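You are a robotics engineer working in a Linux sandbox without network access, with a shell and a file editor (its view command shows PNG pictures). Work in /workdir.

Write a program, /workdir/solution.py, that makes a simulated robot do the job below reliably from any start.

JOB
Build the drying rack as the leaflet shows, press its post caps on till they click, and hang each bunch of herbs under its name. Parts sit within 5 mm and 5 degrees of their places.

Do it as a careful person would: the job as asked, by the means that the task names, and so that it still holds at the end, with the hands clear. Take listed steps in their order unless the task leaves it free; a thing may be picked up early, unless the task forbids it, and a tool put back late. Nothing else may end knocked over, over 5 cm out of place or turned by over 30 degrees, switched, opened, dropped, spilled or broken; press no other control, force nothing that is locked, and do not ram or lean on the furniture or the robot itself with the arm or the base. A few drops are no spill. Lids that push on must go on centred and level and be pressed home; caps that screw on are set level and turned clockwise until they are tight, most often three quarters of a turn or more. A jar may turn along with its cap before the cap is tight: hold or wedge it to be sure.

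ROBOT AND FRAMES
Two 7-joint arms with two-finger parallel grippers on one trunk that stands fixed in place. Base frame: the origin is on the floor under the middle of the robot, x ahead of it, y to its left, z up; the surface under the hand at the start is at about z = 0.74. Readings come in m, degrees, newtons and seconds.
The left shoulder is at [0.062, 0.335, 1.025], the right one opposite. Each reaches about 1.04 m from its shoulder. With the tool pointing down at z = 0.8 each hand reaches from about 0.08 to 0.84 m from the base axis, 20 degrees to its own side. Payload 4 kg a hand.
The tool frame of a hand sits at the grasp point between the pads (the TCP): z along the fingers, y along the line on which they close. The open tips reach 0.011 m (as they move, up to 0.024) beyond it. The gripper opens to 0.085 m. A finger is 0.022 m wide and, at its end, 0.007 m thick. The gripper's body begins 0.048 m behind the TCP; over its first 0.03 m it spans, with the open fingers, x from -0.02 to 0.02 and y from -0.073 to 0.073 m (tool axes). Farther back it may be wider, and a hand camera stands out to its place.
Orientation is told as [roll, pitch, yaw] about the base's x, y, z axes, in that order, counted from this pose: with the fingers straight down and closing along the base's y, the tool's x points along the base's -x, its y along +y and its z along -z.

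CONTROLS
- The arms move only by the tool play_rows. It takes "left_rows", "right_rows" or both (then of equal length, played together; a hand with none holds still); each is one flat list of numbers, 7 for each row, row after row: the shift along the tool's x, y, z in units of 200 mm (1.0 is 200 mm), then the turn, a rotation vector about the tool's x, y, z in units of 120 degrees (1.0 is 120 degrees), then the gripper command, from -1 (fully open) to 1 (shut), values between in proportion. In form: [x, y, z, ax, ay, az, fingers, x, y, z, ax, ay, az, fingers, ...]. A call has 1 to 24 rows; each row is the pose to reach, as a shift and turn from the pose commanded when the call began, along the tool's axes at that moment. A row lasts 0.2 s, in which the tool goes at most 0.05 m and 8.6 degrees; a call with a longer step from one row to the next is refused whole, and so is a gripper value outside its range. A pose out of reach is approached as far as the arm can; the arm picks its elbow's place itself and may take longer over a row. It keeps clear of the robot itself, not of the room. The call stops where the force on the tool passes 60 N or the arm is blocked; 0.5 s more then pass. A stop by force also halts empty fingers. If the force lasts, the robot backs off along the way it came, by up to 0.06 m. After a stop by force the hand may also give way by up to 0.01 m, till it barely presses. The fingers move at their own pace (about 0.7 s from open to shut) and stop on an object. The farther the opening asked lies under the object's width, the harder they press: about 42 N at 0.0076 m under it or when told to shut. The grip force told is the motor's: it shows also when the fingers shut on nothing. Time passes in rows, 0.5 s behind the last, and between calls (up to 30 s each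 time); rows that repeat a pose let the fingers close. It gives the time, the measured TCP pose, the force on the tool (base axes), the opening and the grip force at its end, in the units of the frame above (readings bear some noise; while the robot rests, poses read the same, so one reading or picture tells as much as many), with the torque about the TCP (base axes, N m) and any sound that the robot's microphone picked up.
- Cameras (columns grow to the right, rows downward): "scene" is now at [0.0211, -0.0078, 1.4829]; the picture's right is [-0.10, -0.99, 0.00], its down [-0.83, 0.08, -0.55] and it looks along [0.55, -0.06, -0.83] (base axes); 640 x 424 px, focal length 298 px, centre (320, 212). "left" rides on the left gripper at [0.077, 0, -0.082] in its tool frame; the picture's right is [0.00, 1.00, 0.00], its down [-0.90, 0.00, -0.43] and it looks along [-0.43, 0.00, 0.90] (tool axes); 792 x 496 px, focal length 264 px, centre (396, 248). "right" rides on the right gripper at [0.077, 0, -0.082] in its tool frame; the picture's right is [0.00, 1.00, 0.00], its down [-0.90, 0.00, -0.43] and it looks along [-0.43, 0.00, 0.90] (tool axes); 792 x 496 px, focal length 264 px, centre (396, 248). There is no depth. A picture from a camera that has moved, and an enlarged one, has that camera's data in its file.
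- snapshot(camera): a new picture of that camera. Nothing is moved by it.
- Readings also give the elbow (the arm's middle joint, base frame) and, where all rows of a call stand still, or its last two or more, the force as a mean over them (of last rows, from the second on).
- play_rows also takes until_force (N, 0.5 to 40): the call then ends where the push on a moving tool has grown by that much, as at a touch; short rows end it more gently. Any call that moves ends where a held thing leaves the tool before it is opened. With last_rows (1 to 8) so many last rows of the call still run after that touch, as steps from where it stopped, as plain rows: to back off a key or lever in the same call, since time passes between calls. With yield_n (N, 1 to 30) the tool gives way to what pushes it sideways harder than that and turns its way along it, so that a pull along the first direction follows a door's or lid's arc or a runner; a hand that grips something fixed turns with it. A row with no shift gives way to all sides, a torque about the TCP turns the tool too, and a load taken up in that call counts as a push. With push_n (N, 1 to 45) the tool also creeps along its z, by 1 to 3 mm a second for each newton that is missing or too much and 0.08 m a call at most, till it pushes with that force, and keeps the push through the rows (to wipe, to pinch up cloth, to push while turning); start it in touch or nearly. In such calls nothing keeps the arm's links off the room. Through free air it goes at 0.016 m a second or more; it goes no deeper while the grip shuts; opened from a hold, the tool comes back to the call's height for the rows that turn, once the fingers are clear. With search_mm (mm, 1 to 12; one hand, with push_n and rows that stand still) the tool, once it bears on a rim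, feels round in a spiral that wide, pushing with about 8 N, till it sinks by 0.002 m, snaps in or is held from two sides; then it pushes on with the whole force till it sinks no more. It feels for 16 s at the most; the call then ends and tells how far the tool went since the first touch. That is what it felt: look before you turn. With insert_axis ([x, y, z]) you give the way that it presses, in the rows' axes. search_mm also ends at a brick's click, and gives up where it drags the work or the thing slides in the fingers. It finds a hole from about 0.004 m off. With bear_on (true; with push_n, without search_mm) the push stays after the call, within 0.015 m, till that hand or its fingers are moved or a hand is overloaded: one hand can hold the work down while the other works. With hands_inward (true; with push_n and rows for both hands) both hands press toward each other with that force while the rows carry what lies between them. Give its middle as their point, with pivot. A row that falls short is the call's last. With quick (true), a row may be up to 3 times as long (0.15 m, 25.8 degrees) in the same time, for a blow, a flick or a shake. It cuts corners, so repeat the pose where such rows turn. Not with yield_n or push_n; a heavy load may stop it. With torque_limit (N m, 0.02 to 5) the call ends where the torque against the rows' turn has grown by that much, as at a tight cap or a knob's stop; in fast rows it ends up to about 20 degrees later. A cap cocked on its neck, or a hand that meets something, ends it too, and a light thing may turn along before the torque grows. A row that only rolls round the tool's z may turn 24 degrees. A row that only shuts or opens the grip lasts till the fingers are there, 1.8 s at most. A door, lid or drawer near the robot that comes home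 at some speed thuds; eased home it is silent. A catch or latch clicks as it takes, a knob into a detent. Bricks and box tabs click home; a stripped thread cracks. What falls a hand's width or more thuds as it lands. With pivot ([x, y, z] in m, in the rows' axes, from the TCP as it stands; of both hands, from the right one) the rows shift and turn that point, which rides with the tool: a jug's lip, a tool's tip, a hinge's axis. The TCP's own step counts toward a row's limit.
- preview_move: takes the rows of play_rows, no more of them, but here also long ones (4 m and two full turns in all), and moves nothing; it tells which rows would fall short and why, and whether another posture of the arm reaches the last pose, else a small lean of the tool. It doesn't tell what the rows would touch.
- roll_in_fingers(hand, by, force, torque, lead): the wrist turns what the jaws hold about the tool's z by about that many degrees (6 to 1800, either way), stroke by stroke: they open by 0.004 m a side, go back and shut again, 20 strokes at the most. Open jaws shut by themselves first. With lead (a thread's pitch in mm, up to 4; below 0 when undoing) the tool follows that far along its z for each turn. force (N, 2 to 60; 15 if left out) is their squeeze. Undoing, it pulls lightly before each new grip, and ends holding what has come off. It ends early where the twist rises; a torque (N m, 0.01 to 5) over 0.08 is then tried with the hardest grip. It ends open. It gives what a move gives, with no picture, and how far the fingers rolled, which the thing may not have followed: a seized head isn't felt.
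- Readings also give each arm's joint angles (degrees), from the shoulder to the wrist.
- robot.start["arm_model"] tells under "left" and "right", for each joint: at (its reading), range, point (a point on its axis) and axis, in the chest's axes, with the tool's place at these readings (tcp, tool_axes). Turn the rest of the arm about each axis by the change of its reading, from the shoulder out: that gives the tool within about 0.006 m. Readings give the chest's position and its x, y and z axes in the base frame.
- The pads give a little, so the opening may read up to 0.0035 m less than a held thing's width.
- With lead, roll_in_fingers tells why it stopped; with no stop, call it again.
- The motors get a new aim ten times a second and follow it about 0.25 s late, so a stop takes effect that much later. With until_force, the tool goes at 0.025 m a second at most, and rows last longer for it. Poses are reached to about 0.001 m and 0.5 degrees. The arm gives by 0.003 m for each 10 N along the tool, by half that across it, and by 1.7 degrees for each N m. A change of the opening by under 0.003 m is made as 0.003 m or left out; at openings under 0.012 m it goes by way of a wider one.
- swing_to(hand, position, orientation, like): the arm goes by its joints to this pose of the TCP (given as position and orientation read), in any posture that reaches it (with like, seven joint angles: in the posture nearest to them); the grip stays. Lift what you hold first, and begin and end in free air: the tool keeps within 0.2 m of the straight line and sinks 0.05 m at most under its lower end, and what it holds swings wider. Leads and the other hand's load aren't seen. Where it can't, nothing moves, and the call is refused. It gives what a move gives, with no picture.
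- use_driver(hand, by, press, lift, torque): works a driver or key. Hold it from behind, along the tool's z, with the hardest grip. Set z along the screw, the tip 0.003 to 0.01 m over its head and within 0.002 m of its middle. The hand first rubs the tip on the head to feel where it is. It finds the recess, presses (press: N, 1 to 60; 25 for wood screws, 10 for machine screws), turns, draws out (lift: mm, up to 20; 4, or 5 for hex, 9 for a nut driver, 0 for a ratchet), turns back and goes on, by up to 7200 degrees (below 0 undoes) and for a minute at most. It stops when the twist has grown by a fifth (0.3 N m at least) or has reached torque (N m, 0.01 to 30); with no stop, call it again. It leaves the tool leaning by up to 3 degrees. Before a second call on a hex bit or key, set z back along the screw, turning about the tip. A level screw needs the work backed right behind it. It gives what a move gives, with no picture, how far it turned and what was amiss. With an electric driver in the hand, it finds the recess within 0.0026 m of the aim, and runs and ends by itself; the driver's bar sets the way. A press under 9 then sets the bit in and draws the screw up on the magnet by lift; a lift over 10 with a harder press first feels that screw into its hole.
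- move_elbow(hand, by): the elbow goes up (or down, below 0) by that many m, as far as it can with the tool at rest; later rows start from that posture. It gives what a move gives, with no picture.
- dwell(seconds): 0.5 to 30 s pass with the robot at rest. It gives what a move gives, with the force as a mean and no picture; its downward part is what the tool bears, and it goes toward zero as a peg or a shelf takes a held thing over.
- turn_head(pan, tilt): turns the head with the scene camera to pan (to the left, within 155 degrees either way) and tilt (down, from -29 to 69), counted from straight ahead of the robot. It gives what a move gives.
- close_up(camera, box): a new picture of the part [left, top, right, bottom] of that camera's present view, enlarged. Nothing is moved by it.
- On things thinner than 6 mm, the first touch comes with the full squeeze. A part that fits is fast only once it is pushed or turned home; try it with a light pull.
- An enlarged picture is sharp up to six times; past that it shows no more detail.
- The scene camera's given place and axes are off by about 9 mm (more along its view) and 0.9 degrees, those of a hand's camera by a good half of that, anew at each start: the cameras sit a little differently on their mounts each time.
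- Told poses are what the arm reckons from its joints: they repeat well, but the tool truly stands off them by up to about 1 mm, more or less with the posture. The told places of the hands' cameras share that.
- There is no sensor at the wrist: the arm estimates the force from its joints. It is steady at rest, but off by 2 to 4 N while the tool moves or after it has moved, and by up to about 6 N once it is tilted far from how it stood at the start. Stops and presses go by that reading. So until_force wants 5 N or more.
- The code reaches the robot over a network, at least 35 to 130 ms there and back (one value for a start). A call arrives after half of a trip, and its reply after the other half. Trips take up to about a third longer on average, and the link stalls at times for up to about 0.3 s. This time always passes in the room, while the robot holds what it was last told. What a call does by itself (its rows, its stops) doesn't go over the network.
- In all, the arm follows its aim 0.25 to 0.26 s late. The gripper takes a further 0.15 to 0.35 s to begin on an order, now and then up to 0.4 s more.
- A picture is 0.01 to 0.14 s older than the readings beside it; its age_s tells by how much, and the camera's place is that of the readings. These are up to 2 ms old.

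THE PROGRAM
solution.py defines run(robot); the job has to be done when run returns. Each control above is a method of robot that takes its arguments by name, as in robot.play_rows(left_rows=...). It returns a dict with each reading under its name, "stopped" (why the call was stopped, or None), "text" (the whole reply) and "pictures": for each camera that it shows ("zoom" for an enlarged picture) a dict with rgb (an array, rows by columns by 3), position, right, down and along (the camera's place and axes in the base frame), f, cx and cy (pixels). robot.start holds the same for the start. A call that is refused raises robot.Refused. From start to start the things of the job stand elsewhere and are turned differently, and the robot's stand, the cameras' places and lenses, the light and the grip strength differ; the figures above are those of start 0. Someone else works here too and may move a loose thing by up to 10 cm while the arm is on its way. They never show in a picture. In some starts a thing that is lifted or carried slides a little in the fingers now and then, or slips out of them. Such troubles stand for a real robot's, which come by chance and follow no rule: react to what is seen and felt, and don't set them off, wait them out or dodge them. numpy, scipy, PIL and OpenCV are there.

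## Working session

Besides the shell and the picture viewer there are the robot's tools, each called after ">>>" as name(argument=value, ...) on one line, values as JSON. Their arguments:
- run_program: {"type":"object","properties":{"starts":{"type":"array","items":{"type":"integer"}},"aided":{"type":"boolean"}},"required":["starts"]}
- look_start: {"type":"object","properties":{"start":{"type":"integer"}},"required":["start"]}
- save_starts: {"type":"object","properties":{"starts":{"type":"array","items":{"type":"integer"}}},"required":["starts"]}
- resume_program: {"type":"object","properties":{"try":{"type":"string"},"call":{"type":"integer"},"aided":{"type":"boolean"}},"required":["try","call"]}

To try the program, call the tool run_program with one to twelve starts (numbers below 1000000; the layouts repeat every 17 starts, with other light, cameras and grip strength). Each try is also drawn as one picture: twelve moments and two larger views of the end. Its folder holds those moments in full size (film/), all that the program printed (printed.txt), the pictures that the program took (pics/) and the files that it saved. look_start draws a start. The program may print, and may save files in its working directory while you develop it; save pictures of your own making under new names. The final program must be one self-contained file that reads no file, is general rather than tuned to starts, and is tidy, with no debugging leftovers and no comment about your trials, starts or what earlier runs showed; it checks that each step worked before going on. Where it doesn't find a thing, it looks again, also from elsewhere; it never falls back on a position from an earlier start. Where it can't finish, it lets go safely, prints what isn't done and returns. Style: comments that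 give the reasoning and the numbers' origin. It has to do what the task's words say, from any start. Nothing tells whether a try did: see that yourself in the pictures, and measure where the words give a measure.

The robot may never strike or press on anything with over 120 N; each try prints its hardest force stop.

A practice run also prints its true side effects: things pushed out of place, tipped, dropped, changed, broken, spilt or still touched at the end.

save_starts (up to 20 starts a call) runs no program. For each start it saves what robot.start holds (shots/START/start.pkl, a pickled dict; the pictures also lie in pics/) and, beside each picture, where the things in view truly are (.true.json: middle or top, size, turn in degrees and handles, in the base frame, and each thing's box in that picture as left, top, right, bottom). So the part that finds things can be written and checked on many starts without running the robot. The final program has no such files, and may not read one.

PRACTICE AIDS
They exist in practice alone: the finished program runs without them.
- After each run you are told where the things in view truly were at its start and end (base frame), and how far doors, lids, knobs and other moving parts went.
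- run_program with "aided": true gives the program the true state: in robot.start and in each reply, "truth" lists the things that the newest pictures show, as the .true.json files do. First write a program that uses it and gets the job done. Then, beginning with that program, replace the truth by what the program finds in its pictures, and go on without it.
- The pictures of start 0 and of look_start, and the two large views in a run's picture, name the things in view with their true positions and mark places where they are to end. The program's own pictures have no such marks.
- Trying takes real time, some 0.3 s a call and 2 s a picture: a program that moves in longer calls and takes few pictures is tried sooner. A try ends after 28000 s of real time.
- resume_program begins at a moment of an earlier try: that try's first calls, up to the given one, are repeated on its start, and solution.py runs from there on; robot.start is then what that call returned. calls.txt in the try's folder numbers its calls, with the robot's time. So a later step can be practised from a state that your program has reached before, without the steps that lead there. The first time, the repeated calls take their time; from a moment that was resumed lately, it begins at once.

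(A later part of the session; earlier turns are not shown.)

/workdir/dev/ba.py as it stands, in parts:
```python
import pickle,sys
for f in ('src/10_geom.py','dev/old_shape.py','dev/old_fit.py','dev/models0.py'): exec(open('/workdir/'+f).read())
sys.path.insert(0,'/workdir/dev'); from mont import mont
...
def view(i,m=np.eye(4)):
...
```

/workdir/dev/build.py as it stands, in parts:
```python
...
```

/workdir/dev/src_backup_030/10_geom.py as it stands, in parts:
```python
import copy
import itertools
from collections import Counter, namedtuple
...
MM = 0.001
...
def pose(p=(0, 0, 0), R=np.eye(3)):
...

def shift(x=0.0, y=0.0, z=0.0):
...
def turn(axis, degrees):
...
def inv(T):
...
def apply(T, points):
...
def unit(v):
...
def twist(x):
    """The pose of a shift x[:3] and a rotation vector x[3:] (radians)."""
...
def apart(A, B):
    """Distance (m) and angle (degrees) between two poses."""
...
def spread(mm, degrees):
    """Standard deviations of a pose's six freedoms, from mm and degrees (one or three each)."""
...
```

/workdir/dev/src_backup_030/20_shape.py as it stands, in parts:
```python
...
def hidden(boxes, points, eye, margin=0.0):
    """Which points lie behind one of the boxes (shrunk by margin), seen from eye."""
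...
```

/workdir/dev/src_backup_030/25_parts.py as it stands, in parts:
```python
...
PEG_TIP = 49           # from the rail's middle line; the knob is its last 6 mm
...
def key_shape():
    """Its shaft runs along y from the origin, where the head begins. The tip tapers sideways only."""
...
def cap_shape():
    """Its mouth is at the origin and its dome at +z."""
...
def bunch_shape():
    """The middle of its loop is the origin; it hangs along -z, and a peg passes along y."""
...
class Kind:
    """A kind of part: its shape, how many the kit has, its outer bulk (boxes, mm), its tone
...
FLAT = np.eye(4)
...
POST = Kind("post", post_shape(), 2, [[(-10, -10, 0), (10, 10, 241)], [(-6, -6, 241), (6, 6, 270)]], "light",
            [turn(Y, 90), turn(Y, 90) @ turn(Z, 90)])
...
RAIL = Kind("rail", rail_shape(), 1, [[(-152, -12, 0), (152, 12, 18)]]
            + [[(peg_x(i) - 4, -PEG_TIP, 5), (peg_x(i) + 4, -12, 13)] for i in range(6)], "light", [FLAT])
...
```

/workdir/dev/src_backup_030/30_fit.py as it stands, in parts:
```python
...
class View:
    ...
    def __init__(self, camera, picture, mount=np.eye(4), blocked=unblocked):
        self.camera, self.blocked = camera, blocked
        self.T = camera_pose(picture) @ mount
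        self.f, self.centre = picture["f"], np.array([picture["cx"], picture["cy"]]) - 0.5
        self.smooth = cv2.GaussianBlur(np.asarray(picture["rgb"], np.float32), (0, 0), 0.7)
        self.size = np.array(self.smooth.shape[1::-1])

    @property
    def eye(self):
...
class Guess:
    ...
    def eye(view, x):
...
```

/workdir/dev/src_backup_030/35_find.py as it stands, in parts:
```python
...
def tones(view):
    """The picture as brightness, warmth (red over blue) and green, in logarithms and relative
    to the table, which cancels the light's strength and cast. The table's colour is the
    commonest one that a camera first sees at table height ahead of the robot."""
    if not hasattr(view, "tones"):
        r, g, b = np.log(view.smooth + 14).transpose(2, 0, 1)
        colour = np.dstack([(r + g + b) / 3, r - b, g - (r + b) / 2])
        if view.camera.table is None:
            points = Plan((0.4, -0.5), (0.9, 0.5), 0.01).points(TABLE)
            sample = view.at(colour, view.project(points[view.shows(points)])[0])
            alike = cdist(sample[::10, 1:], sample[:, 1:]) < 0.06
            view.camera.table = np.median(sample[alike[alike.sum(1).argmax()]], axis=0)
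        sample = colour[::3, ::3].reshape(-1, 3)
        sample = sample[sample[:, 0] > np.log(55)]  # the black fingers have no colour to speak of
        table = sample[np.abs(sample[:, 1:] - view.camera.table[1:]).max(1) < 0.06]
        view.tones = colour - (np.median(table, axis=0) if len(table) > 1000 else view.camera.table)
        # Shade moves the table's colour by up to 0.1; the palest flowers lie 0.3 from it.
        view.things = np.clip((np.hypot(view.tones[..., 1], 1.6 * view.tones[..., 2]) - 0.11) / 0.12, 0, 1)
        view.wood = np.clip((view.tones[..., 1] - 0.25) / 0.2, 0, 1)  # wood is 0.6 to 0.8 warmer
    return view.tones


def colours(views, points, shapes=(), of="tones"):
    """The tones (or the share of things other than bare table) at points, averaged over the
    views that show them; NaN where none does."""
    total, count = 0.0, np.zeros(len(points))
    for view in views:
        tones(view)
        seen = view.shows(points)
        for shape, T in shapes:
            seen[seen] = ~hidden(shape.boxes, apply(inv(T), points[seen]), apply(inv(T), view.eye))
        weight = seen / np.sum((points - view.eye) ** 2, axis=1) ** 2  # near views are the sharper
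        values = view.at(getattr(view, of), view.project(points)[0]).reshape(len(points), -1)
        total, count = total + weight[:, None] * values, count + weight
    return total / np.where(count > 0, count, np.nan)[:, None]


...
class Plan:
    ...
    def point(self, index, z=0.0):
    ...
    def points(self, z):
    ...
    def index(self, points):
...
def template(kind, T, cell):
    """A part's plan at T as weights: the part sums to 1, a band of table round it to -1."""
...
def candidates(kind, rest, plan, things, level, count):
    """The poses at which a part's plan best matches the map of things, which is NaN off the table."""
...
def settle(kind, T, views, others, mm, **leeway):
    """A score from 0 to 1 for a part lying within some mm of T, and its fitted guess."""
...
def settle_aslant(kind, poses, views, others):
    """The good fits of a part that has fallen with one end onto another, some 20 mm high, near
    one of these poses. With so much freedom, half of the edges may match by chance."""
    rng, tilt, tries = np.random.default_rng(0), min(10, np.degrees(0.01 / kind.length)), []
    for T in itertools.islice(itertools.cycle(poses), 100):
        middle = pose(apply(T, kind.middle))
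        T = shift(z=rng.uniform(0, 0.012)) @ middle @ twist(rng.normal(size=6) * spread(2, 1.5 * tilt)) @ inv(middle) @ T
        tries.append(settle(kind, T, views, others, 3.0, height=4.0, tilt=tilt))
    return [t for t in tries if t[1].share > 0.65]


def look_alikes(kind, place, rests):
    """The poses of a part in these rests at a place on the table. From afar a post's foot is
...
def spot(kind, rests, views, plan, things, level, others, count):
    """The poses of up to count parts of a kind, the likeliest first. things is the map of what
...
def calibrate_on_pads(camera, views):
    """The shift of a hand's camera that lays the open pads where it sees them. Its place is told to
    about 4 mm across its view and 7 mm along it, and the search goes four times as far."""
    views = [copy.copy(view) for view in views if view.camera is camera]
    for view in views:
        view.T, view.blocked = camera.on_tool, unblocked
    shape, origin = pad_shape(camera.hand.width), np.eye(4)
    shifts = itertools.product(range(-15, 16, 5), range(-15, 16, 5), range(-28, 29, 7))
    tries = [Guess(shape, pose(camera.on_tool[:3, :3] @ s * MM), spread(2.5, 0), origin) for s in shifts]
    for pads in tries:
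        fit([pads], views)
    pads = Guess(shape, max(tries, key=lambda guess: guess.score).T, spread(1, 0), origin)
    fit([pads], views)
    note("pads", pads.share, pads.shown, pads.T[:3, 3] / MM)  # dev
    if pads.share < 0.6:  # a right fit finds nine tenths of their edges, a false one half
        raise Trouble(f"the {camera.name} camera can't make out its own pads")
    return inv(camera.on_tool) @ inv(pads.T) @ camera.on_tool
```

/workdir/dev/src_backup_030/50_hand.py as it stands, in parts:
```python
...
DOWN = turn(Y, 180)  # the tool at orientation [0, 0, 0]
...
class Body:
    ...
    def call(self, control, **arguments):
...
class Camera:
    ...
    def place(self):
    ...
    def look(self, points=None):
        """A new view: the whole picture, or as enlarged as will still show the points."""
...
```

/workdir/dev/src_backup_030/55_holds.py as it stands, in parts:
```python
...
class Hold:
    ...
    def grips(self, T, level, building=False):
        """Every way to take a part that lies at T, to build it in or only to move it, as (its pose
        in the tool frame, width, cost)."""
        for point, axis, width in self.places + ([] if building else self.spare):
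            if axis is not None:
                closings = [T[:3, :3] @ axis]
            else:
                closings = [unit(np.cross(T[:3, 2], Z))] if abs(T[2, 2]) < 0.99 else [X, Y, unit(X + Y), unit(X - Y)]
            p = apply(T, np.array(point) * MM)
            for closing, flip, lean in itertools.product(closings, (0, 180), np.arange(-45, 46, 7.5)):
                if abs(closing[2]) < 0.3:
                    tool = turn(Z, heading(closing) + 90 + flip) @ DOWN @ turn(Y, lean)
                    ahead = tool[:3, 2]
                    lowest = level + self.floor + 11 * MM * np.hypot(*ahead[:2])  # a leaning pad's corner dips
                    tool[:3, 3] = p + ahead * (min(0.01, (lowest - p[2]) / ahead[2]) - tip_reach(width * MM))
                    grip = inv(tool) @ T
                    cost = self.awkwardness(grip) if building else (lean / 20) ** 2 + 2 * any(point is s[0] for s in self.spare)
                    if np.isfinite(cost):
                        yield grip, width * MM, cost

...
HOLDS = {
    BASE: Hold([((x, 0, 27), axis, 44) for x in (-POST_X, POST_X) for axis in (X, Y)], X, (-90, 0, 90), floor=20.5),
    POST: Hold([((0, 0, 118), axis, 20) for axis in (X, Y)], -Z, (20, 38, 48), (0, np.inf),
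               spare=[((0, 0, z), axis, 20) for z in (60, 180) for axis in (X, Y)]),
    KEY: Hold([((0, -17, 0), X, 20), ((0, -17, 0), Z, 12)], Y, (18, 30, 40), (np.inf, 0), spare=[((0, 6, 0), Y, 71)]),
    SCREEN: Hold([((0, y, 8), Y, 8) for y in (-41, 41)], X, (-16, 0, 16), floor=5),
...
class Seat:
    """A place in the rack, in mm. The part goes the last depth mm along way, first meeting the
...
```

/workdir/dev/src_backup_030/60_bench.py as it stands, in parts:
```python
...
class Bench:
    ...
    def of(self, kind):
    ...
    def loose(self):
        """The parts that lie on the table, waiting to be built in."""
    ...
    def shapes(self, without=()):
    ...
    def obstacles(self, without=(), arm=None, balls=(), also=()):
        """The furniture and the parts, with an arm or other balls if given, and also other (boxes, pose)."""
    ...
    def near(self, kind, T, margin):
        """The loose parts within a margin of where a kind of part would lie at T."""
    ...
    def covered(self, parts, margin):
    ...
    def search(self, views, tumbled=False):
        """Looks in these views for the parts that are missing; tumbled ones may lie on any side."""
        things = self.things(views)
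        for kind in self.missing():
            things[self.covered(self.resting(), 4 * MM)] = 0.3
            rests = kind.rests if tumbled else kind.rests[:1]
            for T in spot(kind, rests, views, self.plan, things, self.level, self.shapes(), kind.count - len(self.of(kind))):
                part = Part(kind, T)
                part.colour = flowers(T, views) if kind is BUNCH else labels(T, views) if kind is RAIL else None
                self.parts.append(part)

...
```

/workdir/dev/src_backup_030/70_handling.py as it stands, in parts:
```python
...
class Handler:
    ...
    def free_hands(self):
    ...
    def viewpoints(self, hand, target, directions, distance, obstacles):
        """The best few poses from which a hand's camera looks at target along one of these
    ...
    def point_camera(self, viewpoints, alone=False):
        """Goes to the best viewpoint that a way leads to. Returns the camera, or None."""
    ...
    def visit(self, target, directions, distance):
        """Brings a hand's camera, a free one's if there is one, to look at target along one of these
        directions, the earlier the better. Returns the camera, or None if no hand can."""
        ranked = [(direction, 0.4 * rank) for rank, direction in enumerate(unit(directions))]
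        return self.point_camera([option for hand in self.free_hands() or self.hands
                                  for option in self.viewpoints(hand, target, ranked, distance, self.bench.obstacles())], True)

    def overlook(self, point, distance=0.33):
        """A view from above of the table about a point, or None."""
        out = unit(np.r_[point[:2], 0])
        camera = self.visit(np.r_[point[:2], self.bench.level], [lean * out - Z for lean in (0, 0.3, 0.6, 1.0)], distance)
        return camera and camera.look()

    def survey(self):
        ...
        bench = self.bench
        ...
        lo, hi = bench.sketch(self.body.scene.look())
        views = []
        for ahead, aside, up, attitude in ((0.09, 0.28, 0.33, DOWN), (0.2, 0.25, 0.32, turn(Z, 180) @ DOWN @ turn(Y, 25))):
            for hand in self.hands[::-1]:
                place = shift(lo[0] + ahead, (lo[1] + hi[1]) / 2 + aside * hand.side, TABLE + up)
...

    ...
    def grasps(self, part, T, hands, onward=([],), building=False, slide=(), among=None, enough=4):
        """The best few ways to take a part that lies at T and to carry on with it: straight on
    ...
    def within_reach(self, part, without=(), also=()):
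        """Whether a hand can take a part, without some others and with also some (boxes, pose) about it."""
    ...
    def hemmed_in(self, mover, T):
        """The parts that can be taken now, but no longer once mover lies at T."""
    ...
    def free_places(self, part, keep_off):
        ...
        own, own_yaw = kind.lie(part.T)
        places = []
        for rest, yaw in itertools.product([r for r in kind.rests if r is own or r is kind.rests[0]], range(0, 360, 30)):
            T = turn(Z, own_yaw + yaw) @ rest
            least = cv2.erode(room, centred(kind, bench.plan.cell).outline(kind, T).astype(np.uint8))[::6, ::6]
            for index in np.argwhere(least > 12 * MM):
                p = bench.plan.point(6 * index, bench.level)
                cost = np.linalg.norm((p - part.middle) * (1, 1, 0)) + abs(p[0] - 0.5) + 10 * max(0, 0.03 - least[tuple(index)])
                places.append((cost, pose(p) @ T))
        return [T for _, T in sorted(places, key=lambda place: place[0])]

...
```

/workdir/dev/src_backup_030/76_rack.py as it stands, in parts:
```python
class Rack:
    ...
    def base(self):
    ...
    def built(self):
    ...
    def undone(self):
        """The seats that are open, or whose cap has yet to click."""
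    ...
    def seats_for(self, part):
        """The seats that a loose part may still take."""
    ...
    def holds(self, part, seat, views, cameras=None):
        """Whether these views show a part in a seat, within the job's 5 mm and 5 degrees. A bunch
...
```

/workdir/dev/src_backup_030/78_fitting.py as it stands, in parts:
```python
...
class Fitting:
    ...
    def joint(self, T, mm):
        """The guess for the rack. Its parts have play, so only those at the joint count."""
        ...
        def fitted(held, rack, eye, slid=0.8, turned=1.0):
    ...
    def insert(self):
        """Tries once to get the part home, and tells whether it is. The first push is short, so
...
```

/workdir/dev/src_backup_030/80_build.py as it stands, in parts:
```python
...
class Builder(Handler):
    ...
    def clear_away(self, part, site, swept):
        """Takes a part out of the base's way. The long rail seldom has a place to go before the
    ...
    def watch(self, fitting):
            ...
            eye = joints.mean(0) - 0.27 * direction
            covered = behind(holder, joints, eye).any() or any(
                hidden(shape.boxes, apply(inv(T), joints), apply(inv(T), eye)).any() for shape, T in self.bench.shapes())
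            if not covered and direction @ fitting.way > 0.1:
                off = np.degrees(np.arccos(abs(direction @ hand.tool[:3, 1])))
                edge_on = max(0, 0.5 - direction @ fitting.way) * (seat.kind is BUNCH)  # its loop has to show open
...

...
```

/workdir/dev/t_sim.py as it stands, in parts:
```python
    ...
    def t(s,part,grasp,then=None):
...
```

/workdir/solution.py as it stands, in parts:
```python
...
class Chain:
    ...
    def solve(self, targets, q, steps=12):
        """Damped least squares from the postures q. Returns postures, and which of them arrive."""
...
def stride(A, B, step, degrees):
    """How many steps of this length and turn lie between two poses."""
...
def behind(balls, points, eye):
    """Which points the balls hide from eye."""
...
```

```bash
cd /workdir; grep -n '' src/*.py | grep -v '# dev$' | awk -F: '{l=$0; sub(/^[^:]*:[0-9]*:/,"",l); if (length(l)>120) print $1":"$2":"length(l)": "l}'; cat dev/ed.py dev/tail.py; cat dev/states.txt
```

```text
src/20_shape.py:96:121:         near[near] = np.any([hidden(boxes[i:i + 4], points[near], eye, margin) for i in range(0, len(boxes), 4)], axis=0)
src/25_parts.py:168:121: KEY = Kind("key", key_shape(), 4, [[(-10, -29, -6), (10, 0, 6)], [(-4, 0, -6), (4, 42, 6)]], "dark", [FLAT, turn(Y, 90)])
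src/25_parts.py:169:122: CAP = Kind("cap", cap_shape(), 2, [[(-11, -11, 0), (11, 11, 17)], [(-8, -8, 17), (8, 8, 23)], [(-4, -4, 23), (4, 4, 28)]],
src/25_parts.py:172:125:                                          [(-6, -6, -48), (6, 6, -14)], [(-15, -1, -14), (15, 1, 16)]], "herb", [turn(X, 90)])
src/30_fit.py:221:128:             x += np.linalg.solve(J.T * w @ J + np.diag(sigma ** -2), J.T @ (w * (place - np.concatenate(now))) - x / sigma ** 2)
src/35_find.py:105:121:         score = cv2.filter2D(things, -1, template(kind, turn(Z, yaw) @ rest, plan.cell), borderType=cv2.BORDER_REPLICATE)
src/35_find.py:182:121:         T = shift(z=rng.uniform(0, 0.012)) @ middle @ twist(rng.normal(size=6) * spread(2, 1.5 * tilt)) @ inv(middle) @ T
src/35_find.py:200:131:             score, guess = max((settle(kind, T, views, others, 3.0) for T in look_alikes(kind, place, [rest])), key=lambda t: t[0])
src/50_hand.py:6:121: RIDES = {name: shift(0.077, 0, z) @ turn(Y, -25.48) @ turn(Z, 90) for name, z in (("left", -0.0807), ("right", -0.0816))}
src/50_hand.py:80:126:         reply = self.body.call("close_up", camera=self.name, box=box) if box else self.body.call("snapshot", camera=self.name)
src/55_holds.py:30:128:                     cost = self.awkwardness(grip) if building else (lean / 20) ** 2 + 2 * any(point is s[0] for s in self.spare)
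src/55_holds.py:95:134:     seats += [Seat(f"the {side} cap", CAP, (x, 0, z), -Z, top - z - 5, [(x, 0, top)], range(0, 360, 45), drop=5) for side, x in sides]
src/55_holds.py:99:123:     return seats + [Seat(f"the bunch for peg {i + 1}", BUNCH, (x, -29, z - 8), Y, PEG_TIP - 29, [(x, -PEG_TIP, z)], drop=8)
src/60_bench.py:100:125:         self.furniture = [(np.array([[(front, -2, 0), (2, 2, self.level - 8 * MM)], [(wall, -2, 0), (2, 2, 2)]]), np.eye(4))]
src/60_bench.py:122:125:             for T in spot(kind, rests, views, self.plan, things, self.level, self.shapes(), kind.count - len(self.of(kind))):
src/60_bench.py:153:122:             poses = [place @ kind.rests[0] for place in candidates(kind, kind.rests[0], self.plan, things, self.level, 4)]
src/60_bench.py:175:125:         if guess.share < 0.5 or not felt and (guess.share < 0.7 or kind is POST):  # only its holes tell a post's faces apart
src/70_handling.py:78:127:                                   for option in self.viewpoints(hand, target, ranked, distance, self.bench.obstacles())], True)
src/70_handling.py:83:122:         camera = self.visit(np.r_[point[:2], self.bench.level], [lean * out - Z for lean in (0, 0.3, 0.6, 1.0)], distance)
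src/70_handling.py:94:123:         for ahead, aside, up, attitude in ((0.09, 0.28, 0.33, DOWN), (0.2, 0.25, 0.32, turn(Z, 180) @ DOWN @ turn(Y, 25))):
src/70_handling.py:155:124:                 total = (strain + np.linalg.norm(first - hand.q, axis=1) / 300)[:, None] + more + cdist(first, second) / 150
src/70_handling.py:158:125:                     cost += sum(1.5 + 2 * (stride(grip, grasp.grip, 0.01, 5) < 1) for other, grip in failed if other is hand)
src/70_handling.py:167:125:         return bool(self.grasps(part, part.T, self.hands, among=self.bench.obstacles([part, *without], also=also), enough=1))
src/70_handling.py:194:134:         grip = min((g for g, _, _ in HOLDS[part.kind].grips(part.T, self.bench.level)), key=lambda g: stride(g, grasp.grip, 0.01, 10))
src/70_handling.py:226:121:         for rest, yaw in itertools.product([r for r in kind.rests if r is own or r is kind.rests[0]], range(0, 360, 30)):
src/70_handling.py:231:128:                 cost = np.linalg.norm((p - part.middle) * (1, 1, 0)) + abs(p[0] - 0.5) + 10 * max(0, 0.03 - least[tuple(index)])
src/75_site.py:30:125:     cost, touch = (np.array([cv2.filter2D(m, -1, stamp)[np.ix_(rows, columns)] for stamp in stamps]) for m in (costs, touch))
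src/75_site.py:36:134:             a, b = (nodes[tuple(slice(max(0, s * d), n + min(0, s * d)) for d, n in zip(step, nodes.shape))].ravel() for s in (1, -1))
src/75_site.py:39:121:     graph = csr_matrix((np.concatenate(lengths), (np.concatenate(tails), np.concatenate(heads))), shape=(cost.size,) * 2)
src/76_rack.py:49:127:         unlike = cdist(np.array([b.colour for b in bunches]) * weights, self.bench.of(RAIL)[0].colour * weights, "sqeuclidean")
src/76_rack.py:60:123:         pieces = [(p.kind.shape, p.seat.T if p.seat else np.eye(4)) for p in [self.base] + self.built() if p.kind in kinds]
src/78_fitting.py:5:124: SLIPS = [turn(Y, angle) for angle in (0, 5, -5, 10, -10, 15, -15, 20, -20)] + [pose(6 * MM * way) for way in (-X, -Z, X, Z)]
src/78_fitting.py:53:131:         centres = np.vstack([apply(self.rack.T, self.seat.joints), apply(T, self.tips), apply(T @ inv(self.hand.grip), 0.015 * Z)])
src/78_fitting.py:90:122:                 other = fitted(pads @ slip @ inv(pads) @ was, self.joint(best.rack.T, mm), self.eye(best.eye.T), 2.0, 2.5)
src/78_fitting.py:198:143:         return self.rack.holds(self.part, self.seat, self.views(self.rack.T @ self.seat.T @ self.turned), {self.watcher: self.eye(self.drift)})
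src/80_build.py:29:127:             camera = self.visit(apply(base.T, (0, -0.055, 0.009)), [base.T[:3, 1] - steep * Z for steep in (1, 1.7, 2.5)], 0.2)
src/80_build.py:56:140:             in_way = [p for p in held if p.kind is not RAIL] + [p for p in self.bench.loose() if (self.bench.covered([p], 0) & swept).any()]
src/80_build.py:62:129:                 self.clear_away(min(in_way + held, key=lambda p: p.kind is RAIL), path[-1], binary_dilation(swept, iterations=3))
src/80_build.py:118:124:             if not self.within_reach(part, also=self.bench.reserved[:self.rack.seats.index(self.rack.seats_for(part)[-1])]):
src/80_build.py:141:121:                 hidden(shape.boxes, apply(inv(T), joints), apply(inv(T), eye)).any() for shape, T in self.bench.shapes())
src/80_build.py:176:123:             directions = [self.rack.T[:3, :3] @ (aside * side, 1, -steep) for steep in (0.4, 0.8) for aside in (0.4, 0.15)]
src/80_build.py:272:132:         views = [camera.look(apply(self.rack.T, list(itertools.product((-0.17, 0.17), (-0.06, 0.06), (0, 0.3)))))] if camera else []
src/80_build.py:322:133:         print(f"Gave up: {trouble}. Not done: " + (", ".join(seat.name for seat in builder.rack.undone()) or "the last check") + ".")
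def sub(f,a,b):
    f='/workdir/src/'+f
    s=open(f).read(); assert s.count(a)==1,(f,a,s.count(a)); open(f,'w').write(s.replace(a,b))
def cut(f,a,b,new):
    f='/workdir/src/'+f; s=open(f).read(); assert s.count(a)==1,(a,s.count(a)); i=s.index(a); j=s.index(b,i) if b else len(s); open(f,'w').write(s[:i]+new+s[j:])
import time as _tm, traceback as _tb, json as _js
np.set_printoptions(suppress=True,precision=2,linewidth=200)
_L=[]; _S={'t':0,'pics':0,'base':0}; _F=open('notes.txt','w')
def note(*a):
    print(f'[{len(_L)+_S["base"]} {_S["t"]:.0f}s]',*[round(float(x),2) if isinstance(x,(float,np.floating)) else x for x in a],file=_F,flush=True)
    if a[0]=='TROUBLE':
        _S['troubles']=_S.get('troubles',0)+1
        if _S['troubles']>_CFG.get('troubles',5): raise _Stop()
class _Stop(Exception): pass
def checkpoint(b):
    n=len(_L)+_S['base']; dump_state(b,f'state_{n}.pkl'); note('CHECKPOINT',len(b.rack.built()))
    if _CFG.get('stop') is not None and len(b.rack.built())>=_CFG['stop'] and b.bench.reserved: raise _Stop()
def _light(r):
    r=dict(r); r['pictures']={k:{a:b for a,b in p.items() if a!='rgb'} for k,p in r.get('pictures',{}).items()}; return r
class _Proxy:
    def __init__(s,robot): s._r=robot; s.start=robot.start; s.Refused=robot.Refused
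    def __getattr__(s,name):
        def f(**kw):
            try: r=getattr(s._r,name)(**kw)
            except s.Refused as e:
                _L.append((name,kw,dict(refused=str(e)))); note('REFUSED',e); raise
            _S['t']=r.get('time',_S['t']); _S['pics']+=bool(r.get('pictures'))
            _L.append((name,kw,_light(r)))
            odd=[l for l in r.get('text','').split('\n') if not l.startswith(('left_','right_','time','chest','head pan','left joints','right joints','taken','stopped in row','stops so far')) and 'cx and cy' not in l] if 'time' in r else []
            if r.get('stopped') and 'as much as was asked' not in str(r['stopped']): odd.append(str(r['stopped']))
            if odd: note('REPLY',' | '.join(odd)[:300])
            return r
        return f
_run=run
def run(robot):
    t0=_tm.time(); c0=_tm.process_time(); P=_Proxy(robot)
    try:
        if _CFG.get('resume'):
            b=load_state(_CFG['resume'],P); _S['base']=int(_CFG['resume'].split('_')[-1][:-4])
            if _CFG.get('hook'): exec(open(_CFG['hook']).read(),dict(globals(),b=b))
            b.work(); b.stand_down()
        else: _run(P)
    except _Stop: pass
    except Exception: print(_tb.format_exc()[-150:]); note(_tb.format_exc())
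    finally:
        _pk.dump((_light(robot.start),_L),open('log.pkl','wb'))
        print('real',round(_tm.time()-t0),'cpu',round(_tm.process_time()-c0),'calls',len(_L),_S)
def _overlay(v,items,others=()):
    im=np.clip(255*(v.smooth[:,:,::-1]/255)**0.8,0,255).astype(np.uint8).copy()
    for s,T,keep in items:
        e=Edges(v,s,T,1.5*MM,[o[:2] for o in items if o[1] is not T]+list(others),keep)
        if not len(e.uv): continue
        p,w=e.nearest(0*e.step,0.35*MM)
        for uv,ww in zip(e.uv,w): cv2.circle(im,tuple(int(round(c*16)) for c in uv),16,(0,255,0) if ww>.25 else (0,0,255),-1,cv2.LINE_AA,4)
    return im
def show(views,guesses,others=(),watcher=None,eye=None):
    t=_tm.process_time(); ims=[]
    for v in views:
        v=copy.copy(v)
        if v.camera is watcher: v.T=v.T@eye.T
        ims.append(_overlay(v,[(g.shape,g.T,g.keep) for g in guesses],others))
    cv2.imwrite(f'fit_{len(_L)+_S["base"]:04d}.jpg',np.hstack(ims),[cv2.IMWRITE_JPEG_QUALITY,88])
runs/023_start34/state_59.pkl
runs/025_start52/state_29.pkl
runs/023_start36/state_76.pkl
runs/019_start3/state_64.pkl
runs/025_start55/state_55.pkl
runs/023_start39/state_49.pkl
runs/023_start40/state_29.pkl
runs/025_start58/state_51.pkl
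runs/023_start42/state_28.pkl
runs/025_start60/state_44.pkl
runs/025_start61/state_49.pkl
runs/025_start62/state_59.pkl
runs/025_start63/state_32.pkl
runs/023_start47/state_48.pkl
runs/025_start48/state_48.pkl
runs/020_start32/state_62.pkl
runs/023_start50/state_47.pkl
```

```bash
cd /workdir; cat dev/t_sim.py | head -80; python3 dev/build.py dev troubles=12; (timeout 280 python3 dev/t_sim.py runs/023_start34/state_59.pkl > /tmp/base_a.txt 2>&1 &  timeout 280 python3 dev/t_sim.py runs/025_start58/state_51.pkl 3 2 > /tmp/base_b.txt 2>&1; wait); tail -3 /tmp/base_a.txt /tmp/base_b.txt
```

```text
"""plans a whole job from a state with all moves made true by fiat: finds dead ends in the planning"""
exec(open('/workdir/dev/replay.py').read())
import traceback
def fake(B):
    b=B.bench
    class R:
        class Refused(Exception): pass
        def __getattr__(s,n): raise End(n)
    B.body.robot=R()
    def setq(h,q):
        T=h.chain.forward(q)[0][0]; B.body.reading[h.name+'_joint angles']=list(q); h.tool=T
    def play(s,poses,**o):
        steps,strain=s.chain.trace(s.q,poses)
        if not np.isfinite(strain[0]): note('  (strained)',s.name,steps[-1,0])
        setq(s,steps[-1,0]); s.tool=poses[-1]
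        B.body.reading[s.name+'_width']=max(s.opening,s.want if getattr(s,'want',0) else 0)
    Hand.play=play
    Hand.swing=lambda s,q:setq(s,q)
    Hand.press=lambda s,w,m:True
    Camera.look=lambda s,p=None:s
    Handler.check=lambda s,h,p,felt=False:None
    take=Handler.take
    def t(s,part,grasp,then=None):
        grasp.hand.want=grasp.width; take(s,part,grasp,then)
    Handler.take=t
    lg=Hand.let_go
    def l(s): s.want=0; lg(s)
    Hand.let_go=l
    Rack.find=lambda s,v:s.T
    Rack.holds=lambda s,*a:True
    Fitting.holds=lambda s:True
    Fitting.measure=lambda s,*a,**k:None
    def ff(s): 
        base=s.rack.base; base.checked=True
        if base.T[:3,1]@base.middle<0: base.T=base.T@turn(Z,180)
    Builder.find_front=ff
class Stop(Exception): pass
tr=[0]; log=[]
def note(*a):
    if a[0] in('hook','TROUBLE','aside','path','  (strained)') or (a[0]=='watch' and a[2] is None): log.append(' '.join(str(round(float(x),2) if isinstance(x,(float,np.floating)) else x) for x in a))
    if a[0]=='TROUBLE':
        tr[0]+=1
        if tr[0]>7: raise Stop()
def checkpoint(b): pass
def show(*a): pass
B=load_state(sys.argv[1]); fake(B); b=B.bench
for h in B.hands: h.want=h.gripped if h.load else 0
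if len(sys.argv)>2:  # someone moves a loose thing
    rng=np.random.default_rng(int(sys.argv[2]))
    for k in range(int(sys.argv[3]) if len(sys.argv)>3 else 1):
      for _ in range(500):
        p=rng.choice(b.resting()) if rng.random()>0.25 else b.of(BASE)[0]; a=rng.uniform(0,2*np.pi); r=rng.uniform(0.05,0.1)
        T=shift(r*np.cos(a),r*np.sin(a))@pose(p.middle)@turn(Z,rng.uniform(-5,5))@pose(-p.middle)@p.T
        o=b.plan.outline(p.kind,T,3*MM)
        if not (o&(~b.top|b.covered(b.resting([p]),0))).any(): log.append(f'moved {p.kind.name} {p.middle} by {r*np.cos(a):.2f},{r*np.sin(a):.2f}'); p.T=T; break
B.sited=False
if os.environ.get('HOOK'):
    Bench.lose=lambda s,p:None
    exec(open(os.environ['HOOK']).read(),dict(globals(),b=B))
t0=time.time()
try: B.work(); B.stand_down(); res='OK'
except (Stop,Trouble) as e: res=f'FAIL {e} at {B.rack.undone()[0].name}'; B.body.robot=None; dump_state(B,f'/tmp/fail_{sys.argv[2] if len(sys.argv)>2 else 0}.pkl')
except Exception: res='CRASH '+traceback.format_exc()
print('==',*sys.argv[1:],res,round(time.time()-t0),'s\n   '+'\n   '.join(log))
2704 linestail: option used in invalid context -- 3
```

```bash
cd /workdir; cat /tmp/base_a.txt /tmp/base_b.txt
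cat > /tmp/tidy.py <<'EOF'
import sys
sys.path.insert(0,'/workdir/dev'); from ed import sub, cut
sub('10_geom.py','import copy\n','''"""Builds the herb drying rack and hangs the bunches on it.

The leaflet's steps are: two posts into the base, two keys and a screen on them, two more keys and
the second screen, the rail, both caps (pressed till they click), and each bunch on the peg under
its label. All that is known beforehand is the shapes of the parts and how they go together.

- Seeing: the parts are found by their colour against the table, and placed to about a millimetre
  by fitting their edges to the hands' pictures, along with the errors of the cameras themselves.
- Moving: the program has its own model of the arms, and plans its ways round all that it has seen.
- Building: the base is slid to where both arms reach it. One hand offers a part while the other
  one's camera looks on, and each push is checked in pictures before the next.
- Mishaps: a failed check raises Trouble, and the next step is chosen from how things then stand.

Lengths are in m and angles in degrees, unless said otherwise.
"""
import copy
''')
sub('20_shape.py','''        near[near] = np.any([hidden(boxes[i:i + 4], points[near], eye, margin) for i in range(0, len(boxes), 4)], axis=0)
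''','''        groups = [boxes[i:i + 4] for i in range(0, len(boxes), 4)]
        near[near] = np.any([hidden(group, points[near], eye, margin) for group in groups], axis=0)
''')
cut('25_parts.py','KEY = Kind(','KINDS = ','''KEY = Kind("key", key_shape(), 4, [[(-10, -29, -6), (10, 0, 6)], [(-4, 0, -6), (4, 42, 6)]], "dark",
           [FLAT, turn(Y, 90)])
CAP = Kind("cap", cap_shape(), 2,
           [[(-11, -11, 0), (11, 11, 17)], [(-8, -8, 17), (8, 8, 23)], [(-4, -4, 23), (4, 4, 28)]], "dark",
           [turn(X, angle) for angle in (90, 0, 120, 150)])  # the facets of its dome let it rest aslant
BUNCH = Kind("bunch", bunch_shape(), 6,
             [[(-15, -12, -108), (15, 12, -68)], [(-9, -8, -68), (9, 8, -48)], [(-6, -6, -48), (6, 6, -14)],
              [(-15, -1, -14), (15, 1, 16)]], "herb", [turn(X, 90)])
''')
sub('30_fit.py','''            x += np.linalg.solve(J.T * w @ J + np.diag(sigma ** -2), J.T @ (w * (place - np.concatenate(now))) - x / sigma ** 2)
''','''            pull = J.T @ (w * (place - np.concatenate(now))) - x / sigma ** 2
            x += np.linalg.solve(J.T * w @ J + np.diag(sigma ** -2), pull)
''')
sub('30_fit.py','''        self.size = np.array(self.smooth.shape[1::-1])
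''','''        self.size = np.array(self.smooth.shape[1::-1])
        self.tones = self.things = self.wood = None  # maps of the picture that tones() makes when asked
''')
sub('35_find.py','if not hasattr(view, "tones"):','if view.tones is None:')
sub('35_find.py','''        score = cv2.filter2D(things, -1, template(kind, turn(Z, yaw) @ rest, plan.cell), borderType=cv2.BORDER_REPLICATE)
''','''        weights = template(kind, turn(Z, yaw) @ rest, plan.cell)
        score = cv2.filter2D(things, -1, weights, borderType=cv2.BORDER_REPLICATE)
''')
sub('35_find.py','''        middle = pose(apply(T, kind.middle))
        T = shift(z=rng.uniform(0, 0.012)) @ middle @ twist(rng.normal(size=6) * spread(2, 1.5 * tilt)) @ inv(middle) @ T
''','''        middle, raised = pose(apply(T, kind.middle)), shift(z=rng.uniform(0, 0.012))
        T = raised @ middle @ twist(rng.normal(size=6) * spread(2, 1.5 * tilt)) @ inv(middle) @ T
''')
sub('35_find.py','''            score, guess = max((settle(kind, T, views, others, 3.0) for T in look_alikes(kind, place, [rest])), key=lambda t: t[0])
''','''            tries = [settle(kind, T, views, others, 3.0) for T in look_alikes(kind, place, [rest])]
            score, guess = max(tries, key=lambda t: t[0])
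''')
sub('35_find.py','''Its place is told to
    about 4 mm across its view and 7 mm along it, and the search goes four times as far."""''','''Its place is told to
    about 3 mm across its view and 6 mm along it, and the search goes five times as far."""''')
sub('35_find.py','''    """The tones (or the share of things other than bare table) at points, averaged over the
    views that show them; NaN where none does."""''','''    """The tones at points, or how surely they show "things" other than bare table, or "wood",
    averaged over the views that show them; NaN where none does."""''')
sub('50_hand.py','''RIDES = {name: shift(0.077, 0, z) @ turn(Y, -25.48) @ turn(Z, 90) for name, z in (("left", -0.0807), ("right", -0.0816))}
''','''RIDES = {name: shift(0.077, 0, z) @ turn(Y, -25.48) @ turn(Z, 90)
         for name, z in (("left", -0.0807), ("right", -0.0816))}
''')
sub('50_hand.py','''        reply = self.body.call("close_up", camera=self.name, box=box) if box else self.body.call("snapshot", camera=self.name)
        picture = reply["pictures"]["zoom" if box else self.name]
''','''        if box:
            picture = self.body.call("close_up", camera=self.name, box=box)["pictures"]["zoom"]
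        else:
            picture = self.body.call("snapshot", camera=self.name)["pictures"][self.name]
''')
sub('55_holds.py','''            p = apply(T, np.array(point) * MM)
''','''            p, spare = apply(T, np.array(point) * MM), any(point is place[0] for place in self.spare)
''')
sub('55_holds.py','(lean / 20) ** 2 + 2 * any(point is s[0] for s in self.spare)','(lean / 20) ** 2 + 2 * spare')
sub('55_holds.py','''range(0, 360, 45), drop=5) for side, x in sides]''','''range(0, 360, 45), drop=5)
              for side, x in sides]''')
sub('55_holds.py','''    return seats + [Seat(f"the bunch for peg {i + 1}", BUNCH, (x, -29, z - 8), Y, PEG_TIP - 29, [(x, -PEG_TIP, z)], drop=8)
                    for i, x in enumerate(map(peg_x, range(6)))]
''','''    seats += [Seat(f"the bunch for peg {i + 1}", BUNCH, (x, -29, z - 8), Y, PEG_TIP - 29, [(x, -PEG_TIP, z)], drop=8)
              for i, x in enumerate(map(peg_x, range(6)))]
    return seats
''')
sub('60_bench.py','''        self.furniture = [(np.array([[(front, -2, 0), (2, 2, self.level - 8 * MM)], [(wall, -2, 0), (2, 2, 2)]]), np.eye(4))]
''','''        table = [(front, -2, 0), (2, 2, self.level - 8 * MM)]
        self.furniture = [(np.array([table, [(wall, -2, 0), (2, 2, 2)]]), np.eye(4))]
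''')
sub('60_bench.py','''            rests = kind.rests if tumbled else kind.rests[:1]
            for T in spot(kind, rests, views, self.plan, things, self.level, self.shapes(), kind.count - len(self.of(kind))):
''','''            rests, count = kind.rests if tumbled else kind.rests[:1], kind.count - len(self.of(kind))
            for T in spot(kind, rests, views, self.plan, things, self.level, self.shapes(), count):
''')
sub('60_bench.py','''            poses = [place @ kind.rests[0] for place in candidates(kind, kind.rests[0], self.plan, things, self.level, 4)]
''','''            rest = kind.rests[0]
            poses = [place @ rest for place in candidates(kind, rest, self.plan, things, self.level, 4)]
''')
sub('60_bench.py','''        if guess.share < 0.5 or not felt and (guess.share < 0.7 or kind is POST):  # only its holes tell a post's faces apart
''','''        # A post fits well on any face, since only its holes tell them apart.
        if guess.share < 0.5 or not felt and (guess.share < 0.7 or kind is POST):
''')
sub('70_handling.py','''        return self.point_camera([option for hand in self.free_hands() or self.hands
                                  for option in self.viewpoints(hand, target, ranked, distance, self.bench.obstacles())], True)
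''','''        options = [option for hand in self.free_hands() or self.hands
                   for option in self.viewpoints(hand, target, ranked, distance, self.bench.obstacles())]
        return self.point_camera(options, alone=True)
''')
sub('70_handling.py','''        out = unit(np.r_[point[:2], 0])
        camera = self.visit(np.r_[point[:2], self.bench.level], [lean * out - Z for lean in (0, 0.3, 0.6, 1.0)], distance)
''','''        target, out = np.r_[point[:2], self.bench.level], unit(np.r_[point[:2], 0])
        camera = self.visit(target, [lean * out - Z for lean in (0, 0.3, 0.6, 1.0)], distance)
''')
sub('70_handling.py','''        views = []
        for ahead, aside, up, attitude in ((0.09, 0.28, 0.33, DOWN), (0.2, 0.25, 0.32, turn(Z, 180) @ DOWN @ turn(Y, 25))):
''','''        views, turned = [], turn(Z, 180) @ DOWN @ turn(Y, 25)
        for ahead, aside, up, attitude in ((0.09, 0.28, 0.33, DOWN), (0.2, 0.25, 0.32, turned)):
''')
sub('70_handling.py','''                total = (strain + np.linalg.norm(first - hand.q, axis=1) / 300)[:, None] + more + cdist(first, second) / 150
''','''                taking = strain + np.linalg.norm(first - hand.q, axis=1) / 300
                total = taking[:, None] + more + cdist(first, second) / 150
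''')
sub('70_handling.py','''                    cost += sum(1.5 + 2 * (stride(grip, grasp.grip, 0.01, 5) < 1) for other, grip in failed if other is hand)
''','''                    cost += sum(1.5 + 2 * (stride(grip, grasp.grip, 0.01, 5) < 1) for by, grip in failed if by is hand)
''')
sub('70_handling.py','''        return bool(self.grasps(part, part.T, self.hands, among=self.bench.obstacles([part, *without], also=also), enough=1))
''','''        among = self.bench.obstacles([part, *without], also=also)
        return bool(self.grasps(part, part.T, self.hands, among=among, enough=1))
''')
sub('70_handling.py','''        grip = min((g for g, _, _ in HOLDS[part.kind].grips(part.T, self.bench.level)), key=lambda g: stride(g, grasp.grip, 0.01, 10))
        tool = part.T @ inv(grip)
''','''        grips = [grip for grip, _, _ in HOLDS[part.kind].grips(part.T, self.bench.level)]
        tool = part.T @ inv(min(grips, key=lambda grip: stride(grip, grasp.grip, 0.01, 10)))
''')
sub('70_handling.py','''        places = []
        for rest, yaw in itertools.product([r for r in kind.rests if r is own or r is kind.rests[0]], range(0, 360, 30)):
''','''        places, rests = [], [rest for rest in kind.rests if rest is own or rest is kind.rests[0]]
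        for rest, yaw in itertools.product(rests, range(0, 360, 30)):
''')
sub('70_handling.py','''                p = bench.plan.point(6 * index, bench.level)
                cost = np.linalg.norm((p - part.middle) * (1, 1, 0)) + abs(p[0] - 0.5) + 10 * max(0, 0.03 - least[tuple(index)])
''','''                p, cramped = bench.plan.point(6 * index, bench.level), max(0, 0.03 - least[tuple(index)])
                cost = np.linalg.norm((p - part.middle) * (1, 1, 0)) + abs(p[0] - 0.5) + 10 * cramped
''')
sub('75_site.py','''    cost, touch = (np.array([cv2.filter2D(m, -1, stamp)[np.ix_(rows, columns)] for stamp in stamps]) for m in (costs, touch))
''','''    cost, touch = (np.array([cv2.filter2D(cells, -1, stamp)[np.ix_(rows, columns)] for stamp in stamps])
                   for cells in (costs, touch))
''')
sub('75_site.py','''            a, b = (nodes[tuple(slice(max(0, s * d), n + min(0, s * d)) for d, n in zip(step, nodes.shape))].ravel() for s in (1, -1))
''','''            a, b = (nodes[tuple(slice(max(0, d), n + min(0, d)) for d, n in zip(way, nodes.shape))].ravel()
                    for way in (step, np.negative(step)))
''')
sub('75_site.py','''    graph = csr_matrix((np.concatenate(lengths), (np.concatenate(tails), np.concatenate(heads))), shape=(cost.size,) * 2)
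''','''    links = np.concatenate(tails), np.concatenate(heads)
    graph = csr_matrix((np.concatenate(lengths), links), shape=(cost.size, cost.size))
''')
sub('76_rack.py','''        unlike = cdist(np.array([b.colour for b in bunches]) * weights, self.bench.of(RAIL)[0].colour * weights, "sqeuclidean")
''','''        herbs, names = np.array([bunch.colour for bunch in bunches]), self.bench.of(RAIL)[0].colour
        unlike = cdist(herbs * weights, names * weights, "sqeuclidean")
''')
sub('76_rack.py','''        pieces = [(p.kind.shape, p.seat.T if p.seat else np.eye(4)) for p in [self.base] + self.built() if p.kind in kinds]
''','''        parts = [p for p in [self.base] + self.built() if p.kind in kinds]
        pieces = [(p.kind.shape, p.seat.T if p.seat else np.eye(4)) for p in parts]
''')
sub('78_fitting.py','''SLIPS = [turn(Y, angle) for angle in (0, 5, -5, 10, -10, 15, -15, 20, -20)] + [pose(6 * MM * way) for way in (-X, -Z, X, Z)]
''','''SLIPS = ([turn(Y, angle) for angle in (0, 5, -5, 10, -10, 15, -15, 20, -20)]
         + [pose(6 * MM * way) for way in (-X, -Z, X, Z)])
''')
sub('78_fitting.py','''        centres = np.vstack([apply(self.rack.T, self.seat.joints), apply(T, self.tips), apply(T @ inv(self.hand.grip), 0.015 * Z)])
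''','''        pads = apply(T @ inv(self.hand.grip), 0.015 * Z)
        centres = np.vstack([apply(self.rack.T, self.seat.joints), apply(T, self.tips), pads])
''')
sub('78_fitting.py','''                other = fitted(pads @ slip @ inv(pads) @ was, self.joint(best.rack.T, mm), self.eye(best.eye.T), 2.0, 2.5)
''','''                slipped = pads @ slip @ inv(pads) @ was
                other = fitted(slipped, self.joint(best.rack.T, mm), self.eye(best.eye.T), 2.0, 2.5)
''')
sub('78_fitting.py','''        return self.rack.holds(self.part, self.seat, self.views(self.rack.T @ self.seat.T @ self.turned), {self.watcher: self.eye(self.drift)})
''','''        views = self.views(self.rack.T @ self.seat.T @ self.turned)
        return self.rack.holds(self.part, self.seat, views, {self.watcher: self.eye(self.drift)})
''')
sub('80_build.py','''            camera = self.visit(apply(base.T, (0, -0.055, 0.009)), [base.T[:3, 1] - steep * Z for steep in (1, 1.7, 2.5)], 0.2)
''','''            directions = [base.T[:3, 1] - steep * Z for steep in (1, 1.7, 2.5)]
            camera = self.visit(apply(base.T, (0, -0.055, 0.009)), directions, 0.2)
''')
sub('80_build.py','''            in_way = [p for p in held if p.kind is not RAIL] + [p for p in self.bench.loose() if (self.bench.covered([p], 0) & swept).any()]
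            in_way = in_way or self.hemmed_in(base, path[-1])
''','''            crossed = [p for p in self.bench.loose() if (self.bench.covered([p], 0) & swept).any()]
            in_way = [p for p in held if p.kind is not RAIL] + crossed or self.hemmed_in(base, path[-1])
''')
sub('80_build.py','''                self.clear_away(min(in_way + held, key=lambda p: p.kind is RAIL), path[-1], binary_dilation(swept, iterations=3))
''','''                part = min(in_way + held, key=lambda p: p.kind is RAIL)
                self.clear_away(part, path[-1], binary_dilation(swept, iterations=3))
''')
sub('80_build.py','''            if not self.within_reach(part, also=self.bench.reserved[:self.rack.seats.index(self.rack.seats_for(part)[-1])]):
''','''            earlier = self.rack.seats.index(self.rack.seats_for(part)[-1])
            if not self.within_reach(part, also=self.bench.reserved[:earlier]):
''')
sub('80_build.py','''            covered = behind(holder, joints, eye).any() or any(
                hidden(shape.boxes, apply(inv(T), joints), apply(inv(T), eye)).any() for shape, T in self.bench.shapes())
''','''            covered = behind(holder, joints, eye).any() or any(
                hidden(shape.boxes, apply(inv(T), joints), apply(inv(T), eye)).any()
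                for shape, T in self.bench.shapes())
''')
sub('80_build.py','''            directions = [self.rack.T[:3, :3] @ (aside * side, 1, -steep) for steep in (0.4, 0.8) for aside in (0.4, 0.15)]
''','''            directions = [self.rack.T[:3, :3] @ (aside * side, 1, -steep)
                          for steep in (0.4, 0.8) for aside in (0.4, 0.15)]
''')
sub('80_build.py','''        views = [camera.look(apply(self.rack.T, list(itertools.product((-0.17, 0.17), (-0.06, 0.06), (0, 0.3)))))] if camera else []
''','''        corners = apply(self.rack.T, list(itertools.product((-0.17, 0.17), (-0.06, 0.06), (0, 0.3))))
        views = [camera.look(corners)] if camera else []
''')
sub('80_build.py','''        print(f"Gave up: {trouble}. Not done: " + (", ".join(seat.name for seat in builder.rack.undone()) or "the last check") + ".")
''','''        undone = ", ".join(seat.name for seat in builder.rack.undone()) or "the last check"
        print(f"Gave up: {trouble}. Not done: {undone}.")
''')
EOF
python3 /tmp/tidy.py; python3 dev/build.py clean; awk 'length>120' solution.py | wc -l; python3 dev/names.py; python3 dev/build.py dev troubles=12; cat dev/state.py
(timeout 280 python3 dev/t_sim.py runs/023_start34/state_59.pkl > /tmp/new_a.txt 2>&1 &  timeout 280 python3 dev/t_sim.py runs/025_start58/state_51.pkl 3 2 > /tmp/new_b.txt 2>&1; wait); diff /tmp/base_a.txt /tmp/new_a.txt;  diff /tmp/base_b.txt /tmp/new_b.txt
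```

```text
== runs/023_start34/state_59.pkl OK 28 s
   aside bunch 4 4.66 [ 0.49 -0.33  0.75]
== runs/025_start58/state_51.pkl 3 2 FAIL  at the right post 6 s
   moved key [ 0.64 -0.44  0.75] by -0.01,0.05
   moved post [ 0.49 -0.02  0.75] by 0.08,0.02
   aside rail 4 4.74 [0.45 0.04 0.75]
   TROUBLE no hand can get at the right post
   TROUBLE no hand can get at the right post
   TROUBLE no hand can get at the right post
   TROUBLE no hand can get at the right post
   TROUBLE no hand can get at the right post
   TROUBLE no hand can get at the right post
   TROUBLE no hand can get at the right post
   TROUBLE no hand can get at the right post
2632 lines
0
undefined set()
unused ['run']
unknown self attrs set()
unread attrs {'wood'}
2754 lines
import pickle as _pk, io as _io, types as _ty, os as _os
def _get(name): return globals()[name]
def _none(): return None
class _P(_pk.Pickler):
    def persistent_id(s,o):
        if isinstance(o,Kind): return ('g',o.name.upper())
        if isinstance(o,type) and globals().get(o.__name__) is o and o.__module__==Kind.__module__: return ('g',o.__name__)
        if isinstance(o,_ty.FunctionType) and o.__module__==Kind.__module__: return ('n',)
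        if type(o).__name__ in('_Proxy','Replay'): return ('r',)
class _U(_pk.Unpickler):
    def persistent_load(s,p): return globals()[p[1]] if p[0]=='g' else s.robot if p[0]=='r' else None
def dump_state(b,f):
    for c in [b.body.scene]+[h.camera for h in b.hands]: c.first.smooth=None
    b.body.reading={k:v for k,v in b.body.reading.items() if k!='pictures'}
    _P(open(f,'wb')).dump(b)
def load_state(f,robot=None):
    u=_U(open(f,'rb')); u.robot=robot; b=u.load()
    new=leaflet()
    if not hasattr(b,'rack'): b.rack=Rack(b.bench); del b.seats
    b.body.sound=''; vars(b).setdefault('surveyed',True); vars(b).setdefault('roomy',None); vars(b).setdefault('sited',True)
    for p in b.bench.parts:
        if p.seat: p.seat=[s for s in new if s.name==p.seat.name][0]
        for k,v in vars(Part(p.kind,p.T)).items(): vars(p).setdefault(k,v)
    for o,fresh in ((b.bench,Bench(b.body)),(b.rack,Rack(b.bench))):
        for k,v in vars(fresh).items(): vars(o).setdefault(k,v)
    b.rack.seats=new
    for h in b.hands:
        if not hasattr(h,'parks'):
            h.parks=[shift(x,y*h.side,z)@turn(Z,180+yaw*h.side)@DOWN for x,y,z,yaw in ((0.32,0.52,1.08,45),(0.1,0.72,1.12,80))]
            h.parked=Obstacles([],np.concatenate([h.limbs(h.chain.postures(h.parks[1])[0])],axis=1)[0])
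    return b
1c1
< == runs/023_start34/state_59.pkl OK 28 s
---
> == runs/023_start34/state_59.pkl OK 26 s
```

```bash
cd /workdir; cat dev/t_map.py dev/t_why.py; cat dev/o.sh
```

```text
"""map of a state and why the part for the next seat can't be had"""
exec(open('/workdir/dev/replay.py').read())
ims=[]
for f in sys.argv[1:]:
    B=load_state(f); b=B.bench; seat=B.rack.undone()[0]
    parts=[p for p in b.loose() if seat in B.rack.seats_for(p)]
    img=np.zeros(b.plan.shape+(3,),np.uint8); img[b.top]=(90,60,30)
    for p in b.parts: img[b.covered([p],0)]=(0,0,255) if p in parts else (200,200,200)
    ims.append(cv2.resize(img[::-1,::-1],None,fx=1.5,fy=1.5,interpolation=cv2.INTER_NEAREST))
    for p in parts:
        print(f,seat.name,p.middle,heading(p.T[:,2]),heading(p.T[:,1]),'reach',B.within_reach(p),'alone',bool(B.grasps(p,p.T,B.hands,among=b.obstacles(b.parts))),'nothing',bool(B.grasps(p,p.T,B.hands,among=Obstacles([(TRUNK,np.eye(4))],()))))
        G=list(HOLDS[p.kind].grips(p.T,b.level))
        print('  stretch',[round(min(h.chain.stretch([p.T@inv(g)]) for g,_,_ in G),3) for h in B.hands], 'rack',B.rack.T[:2,3])
w=max(i.shape[1] for i in ims)
cv2.imwrite('pics/m.png',np.vstack([np.pad(i,((0,6),(0,w-i.shape[1]),(0,0))) for i in ims]))
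exec(open('/workdir/dev/replay.py').read())
B=load_state(sys.argv[1]); b=B.bench; seat=B.rack.undone()[0]
p=[p for p in b.loose() if seat in B.rack.seats_for(p)][0]
ob=b.obstacles([p]); furn=b.obstacles(b.parts)
for g,w,c in HOLDS[p.kind].grips(p.T,b.level):
    gr=Grasp(None,g,w,w+0.006,0); ap=gr.approach(p.T)
    balls=placed(hand_balls(gr.opening),straight(ap,0.01))
    print(ap[1][:3,2],ap[1][:3,0],'gap',round(ob.gap(balls).min()*1e3),'furn',round(furn.gap(balls).min()*1e3),[(round(h.chain.stretch(ap),2),len(h.ways(ap,ob)[0]),len(h.ways(ap,furn)[0])) for h in B.hands])
# overview of a batch
for d in runs/$1_start*; do echo "== $d $(grep -c aside $d/notes.txt) asides"; grep -E 'TROUBLE|REPLY|REFUSED|groped|Error' $d/notes.txt | grep -v 'heard: snap' | sed -E 's/ +/ /g; s/\[ /[/g' | cut -c1-${2:-120} | uniq -f2 -c | sed -E 's/^ +//'; done
```

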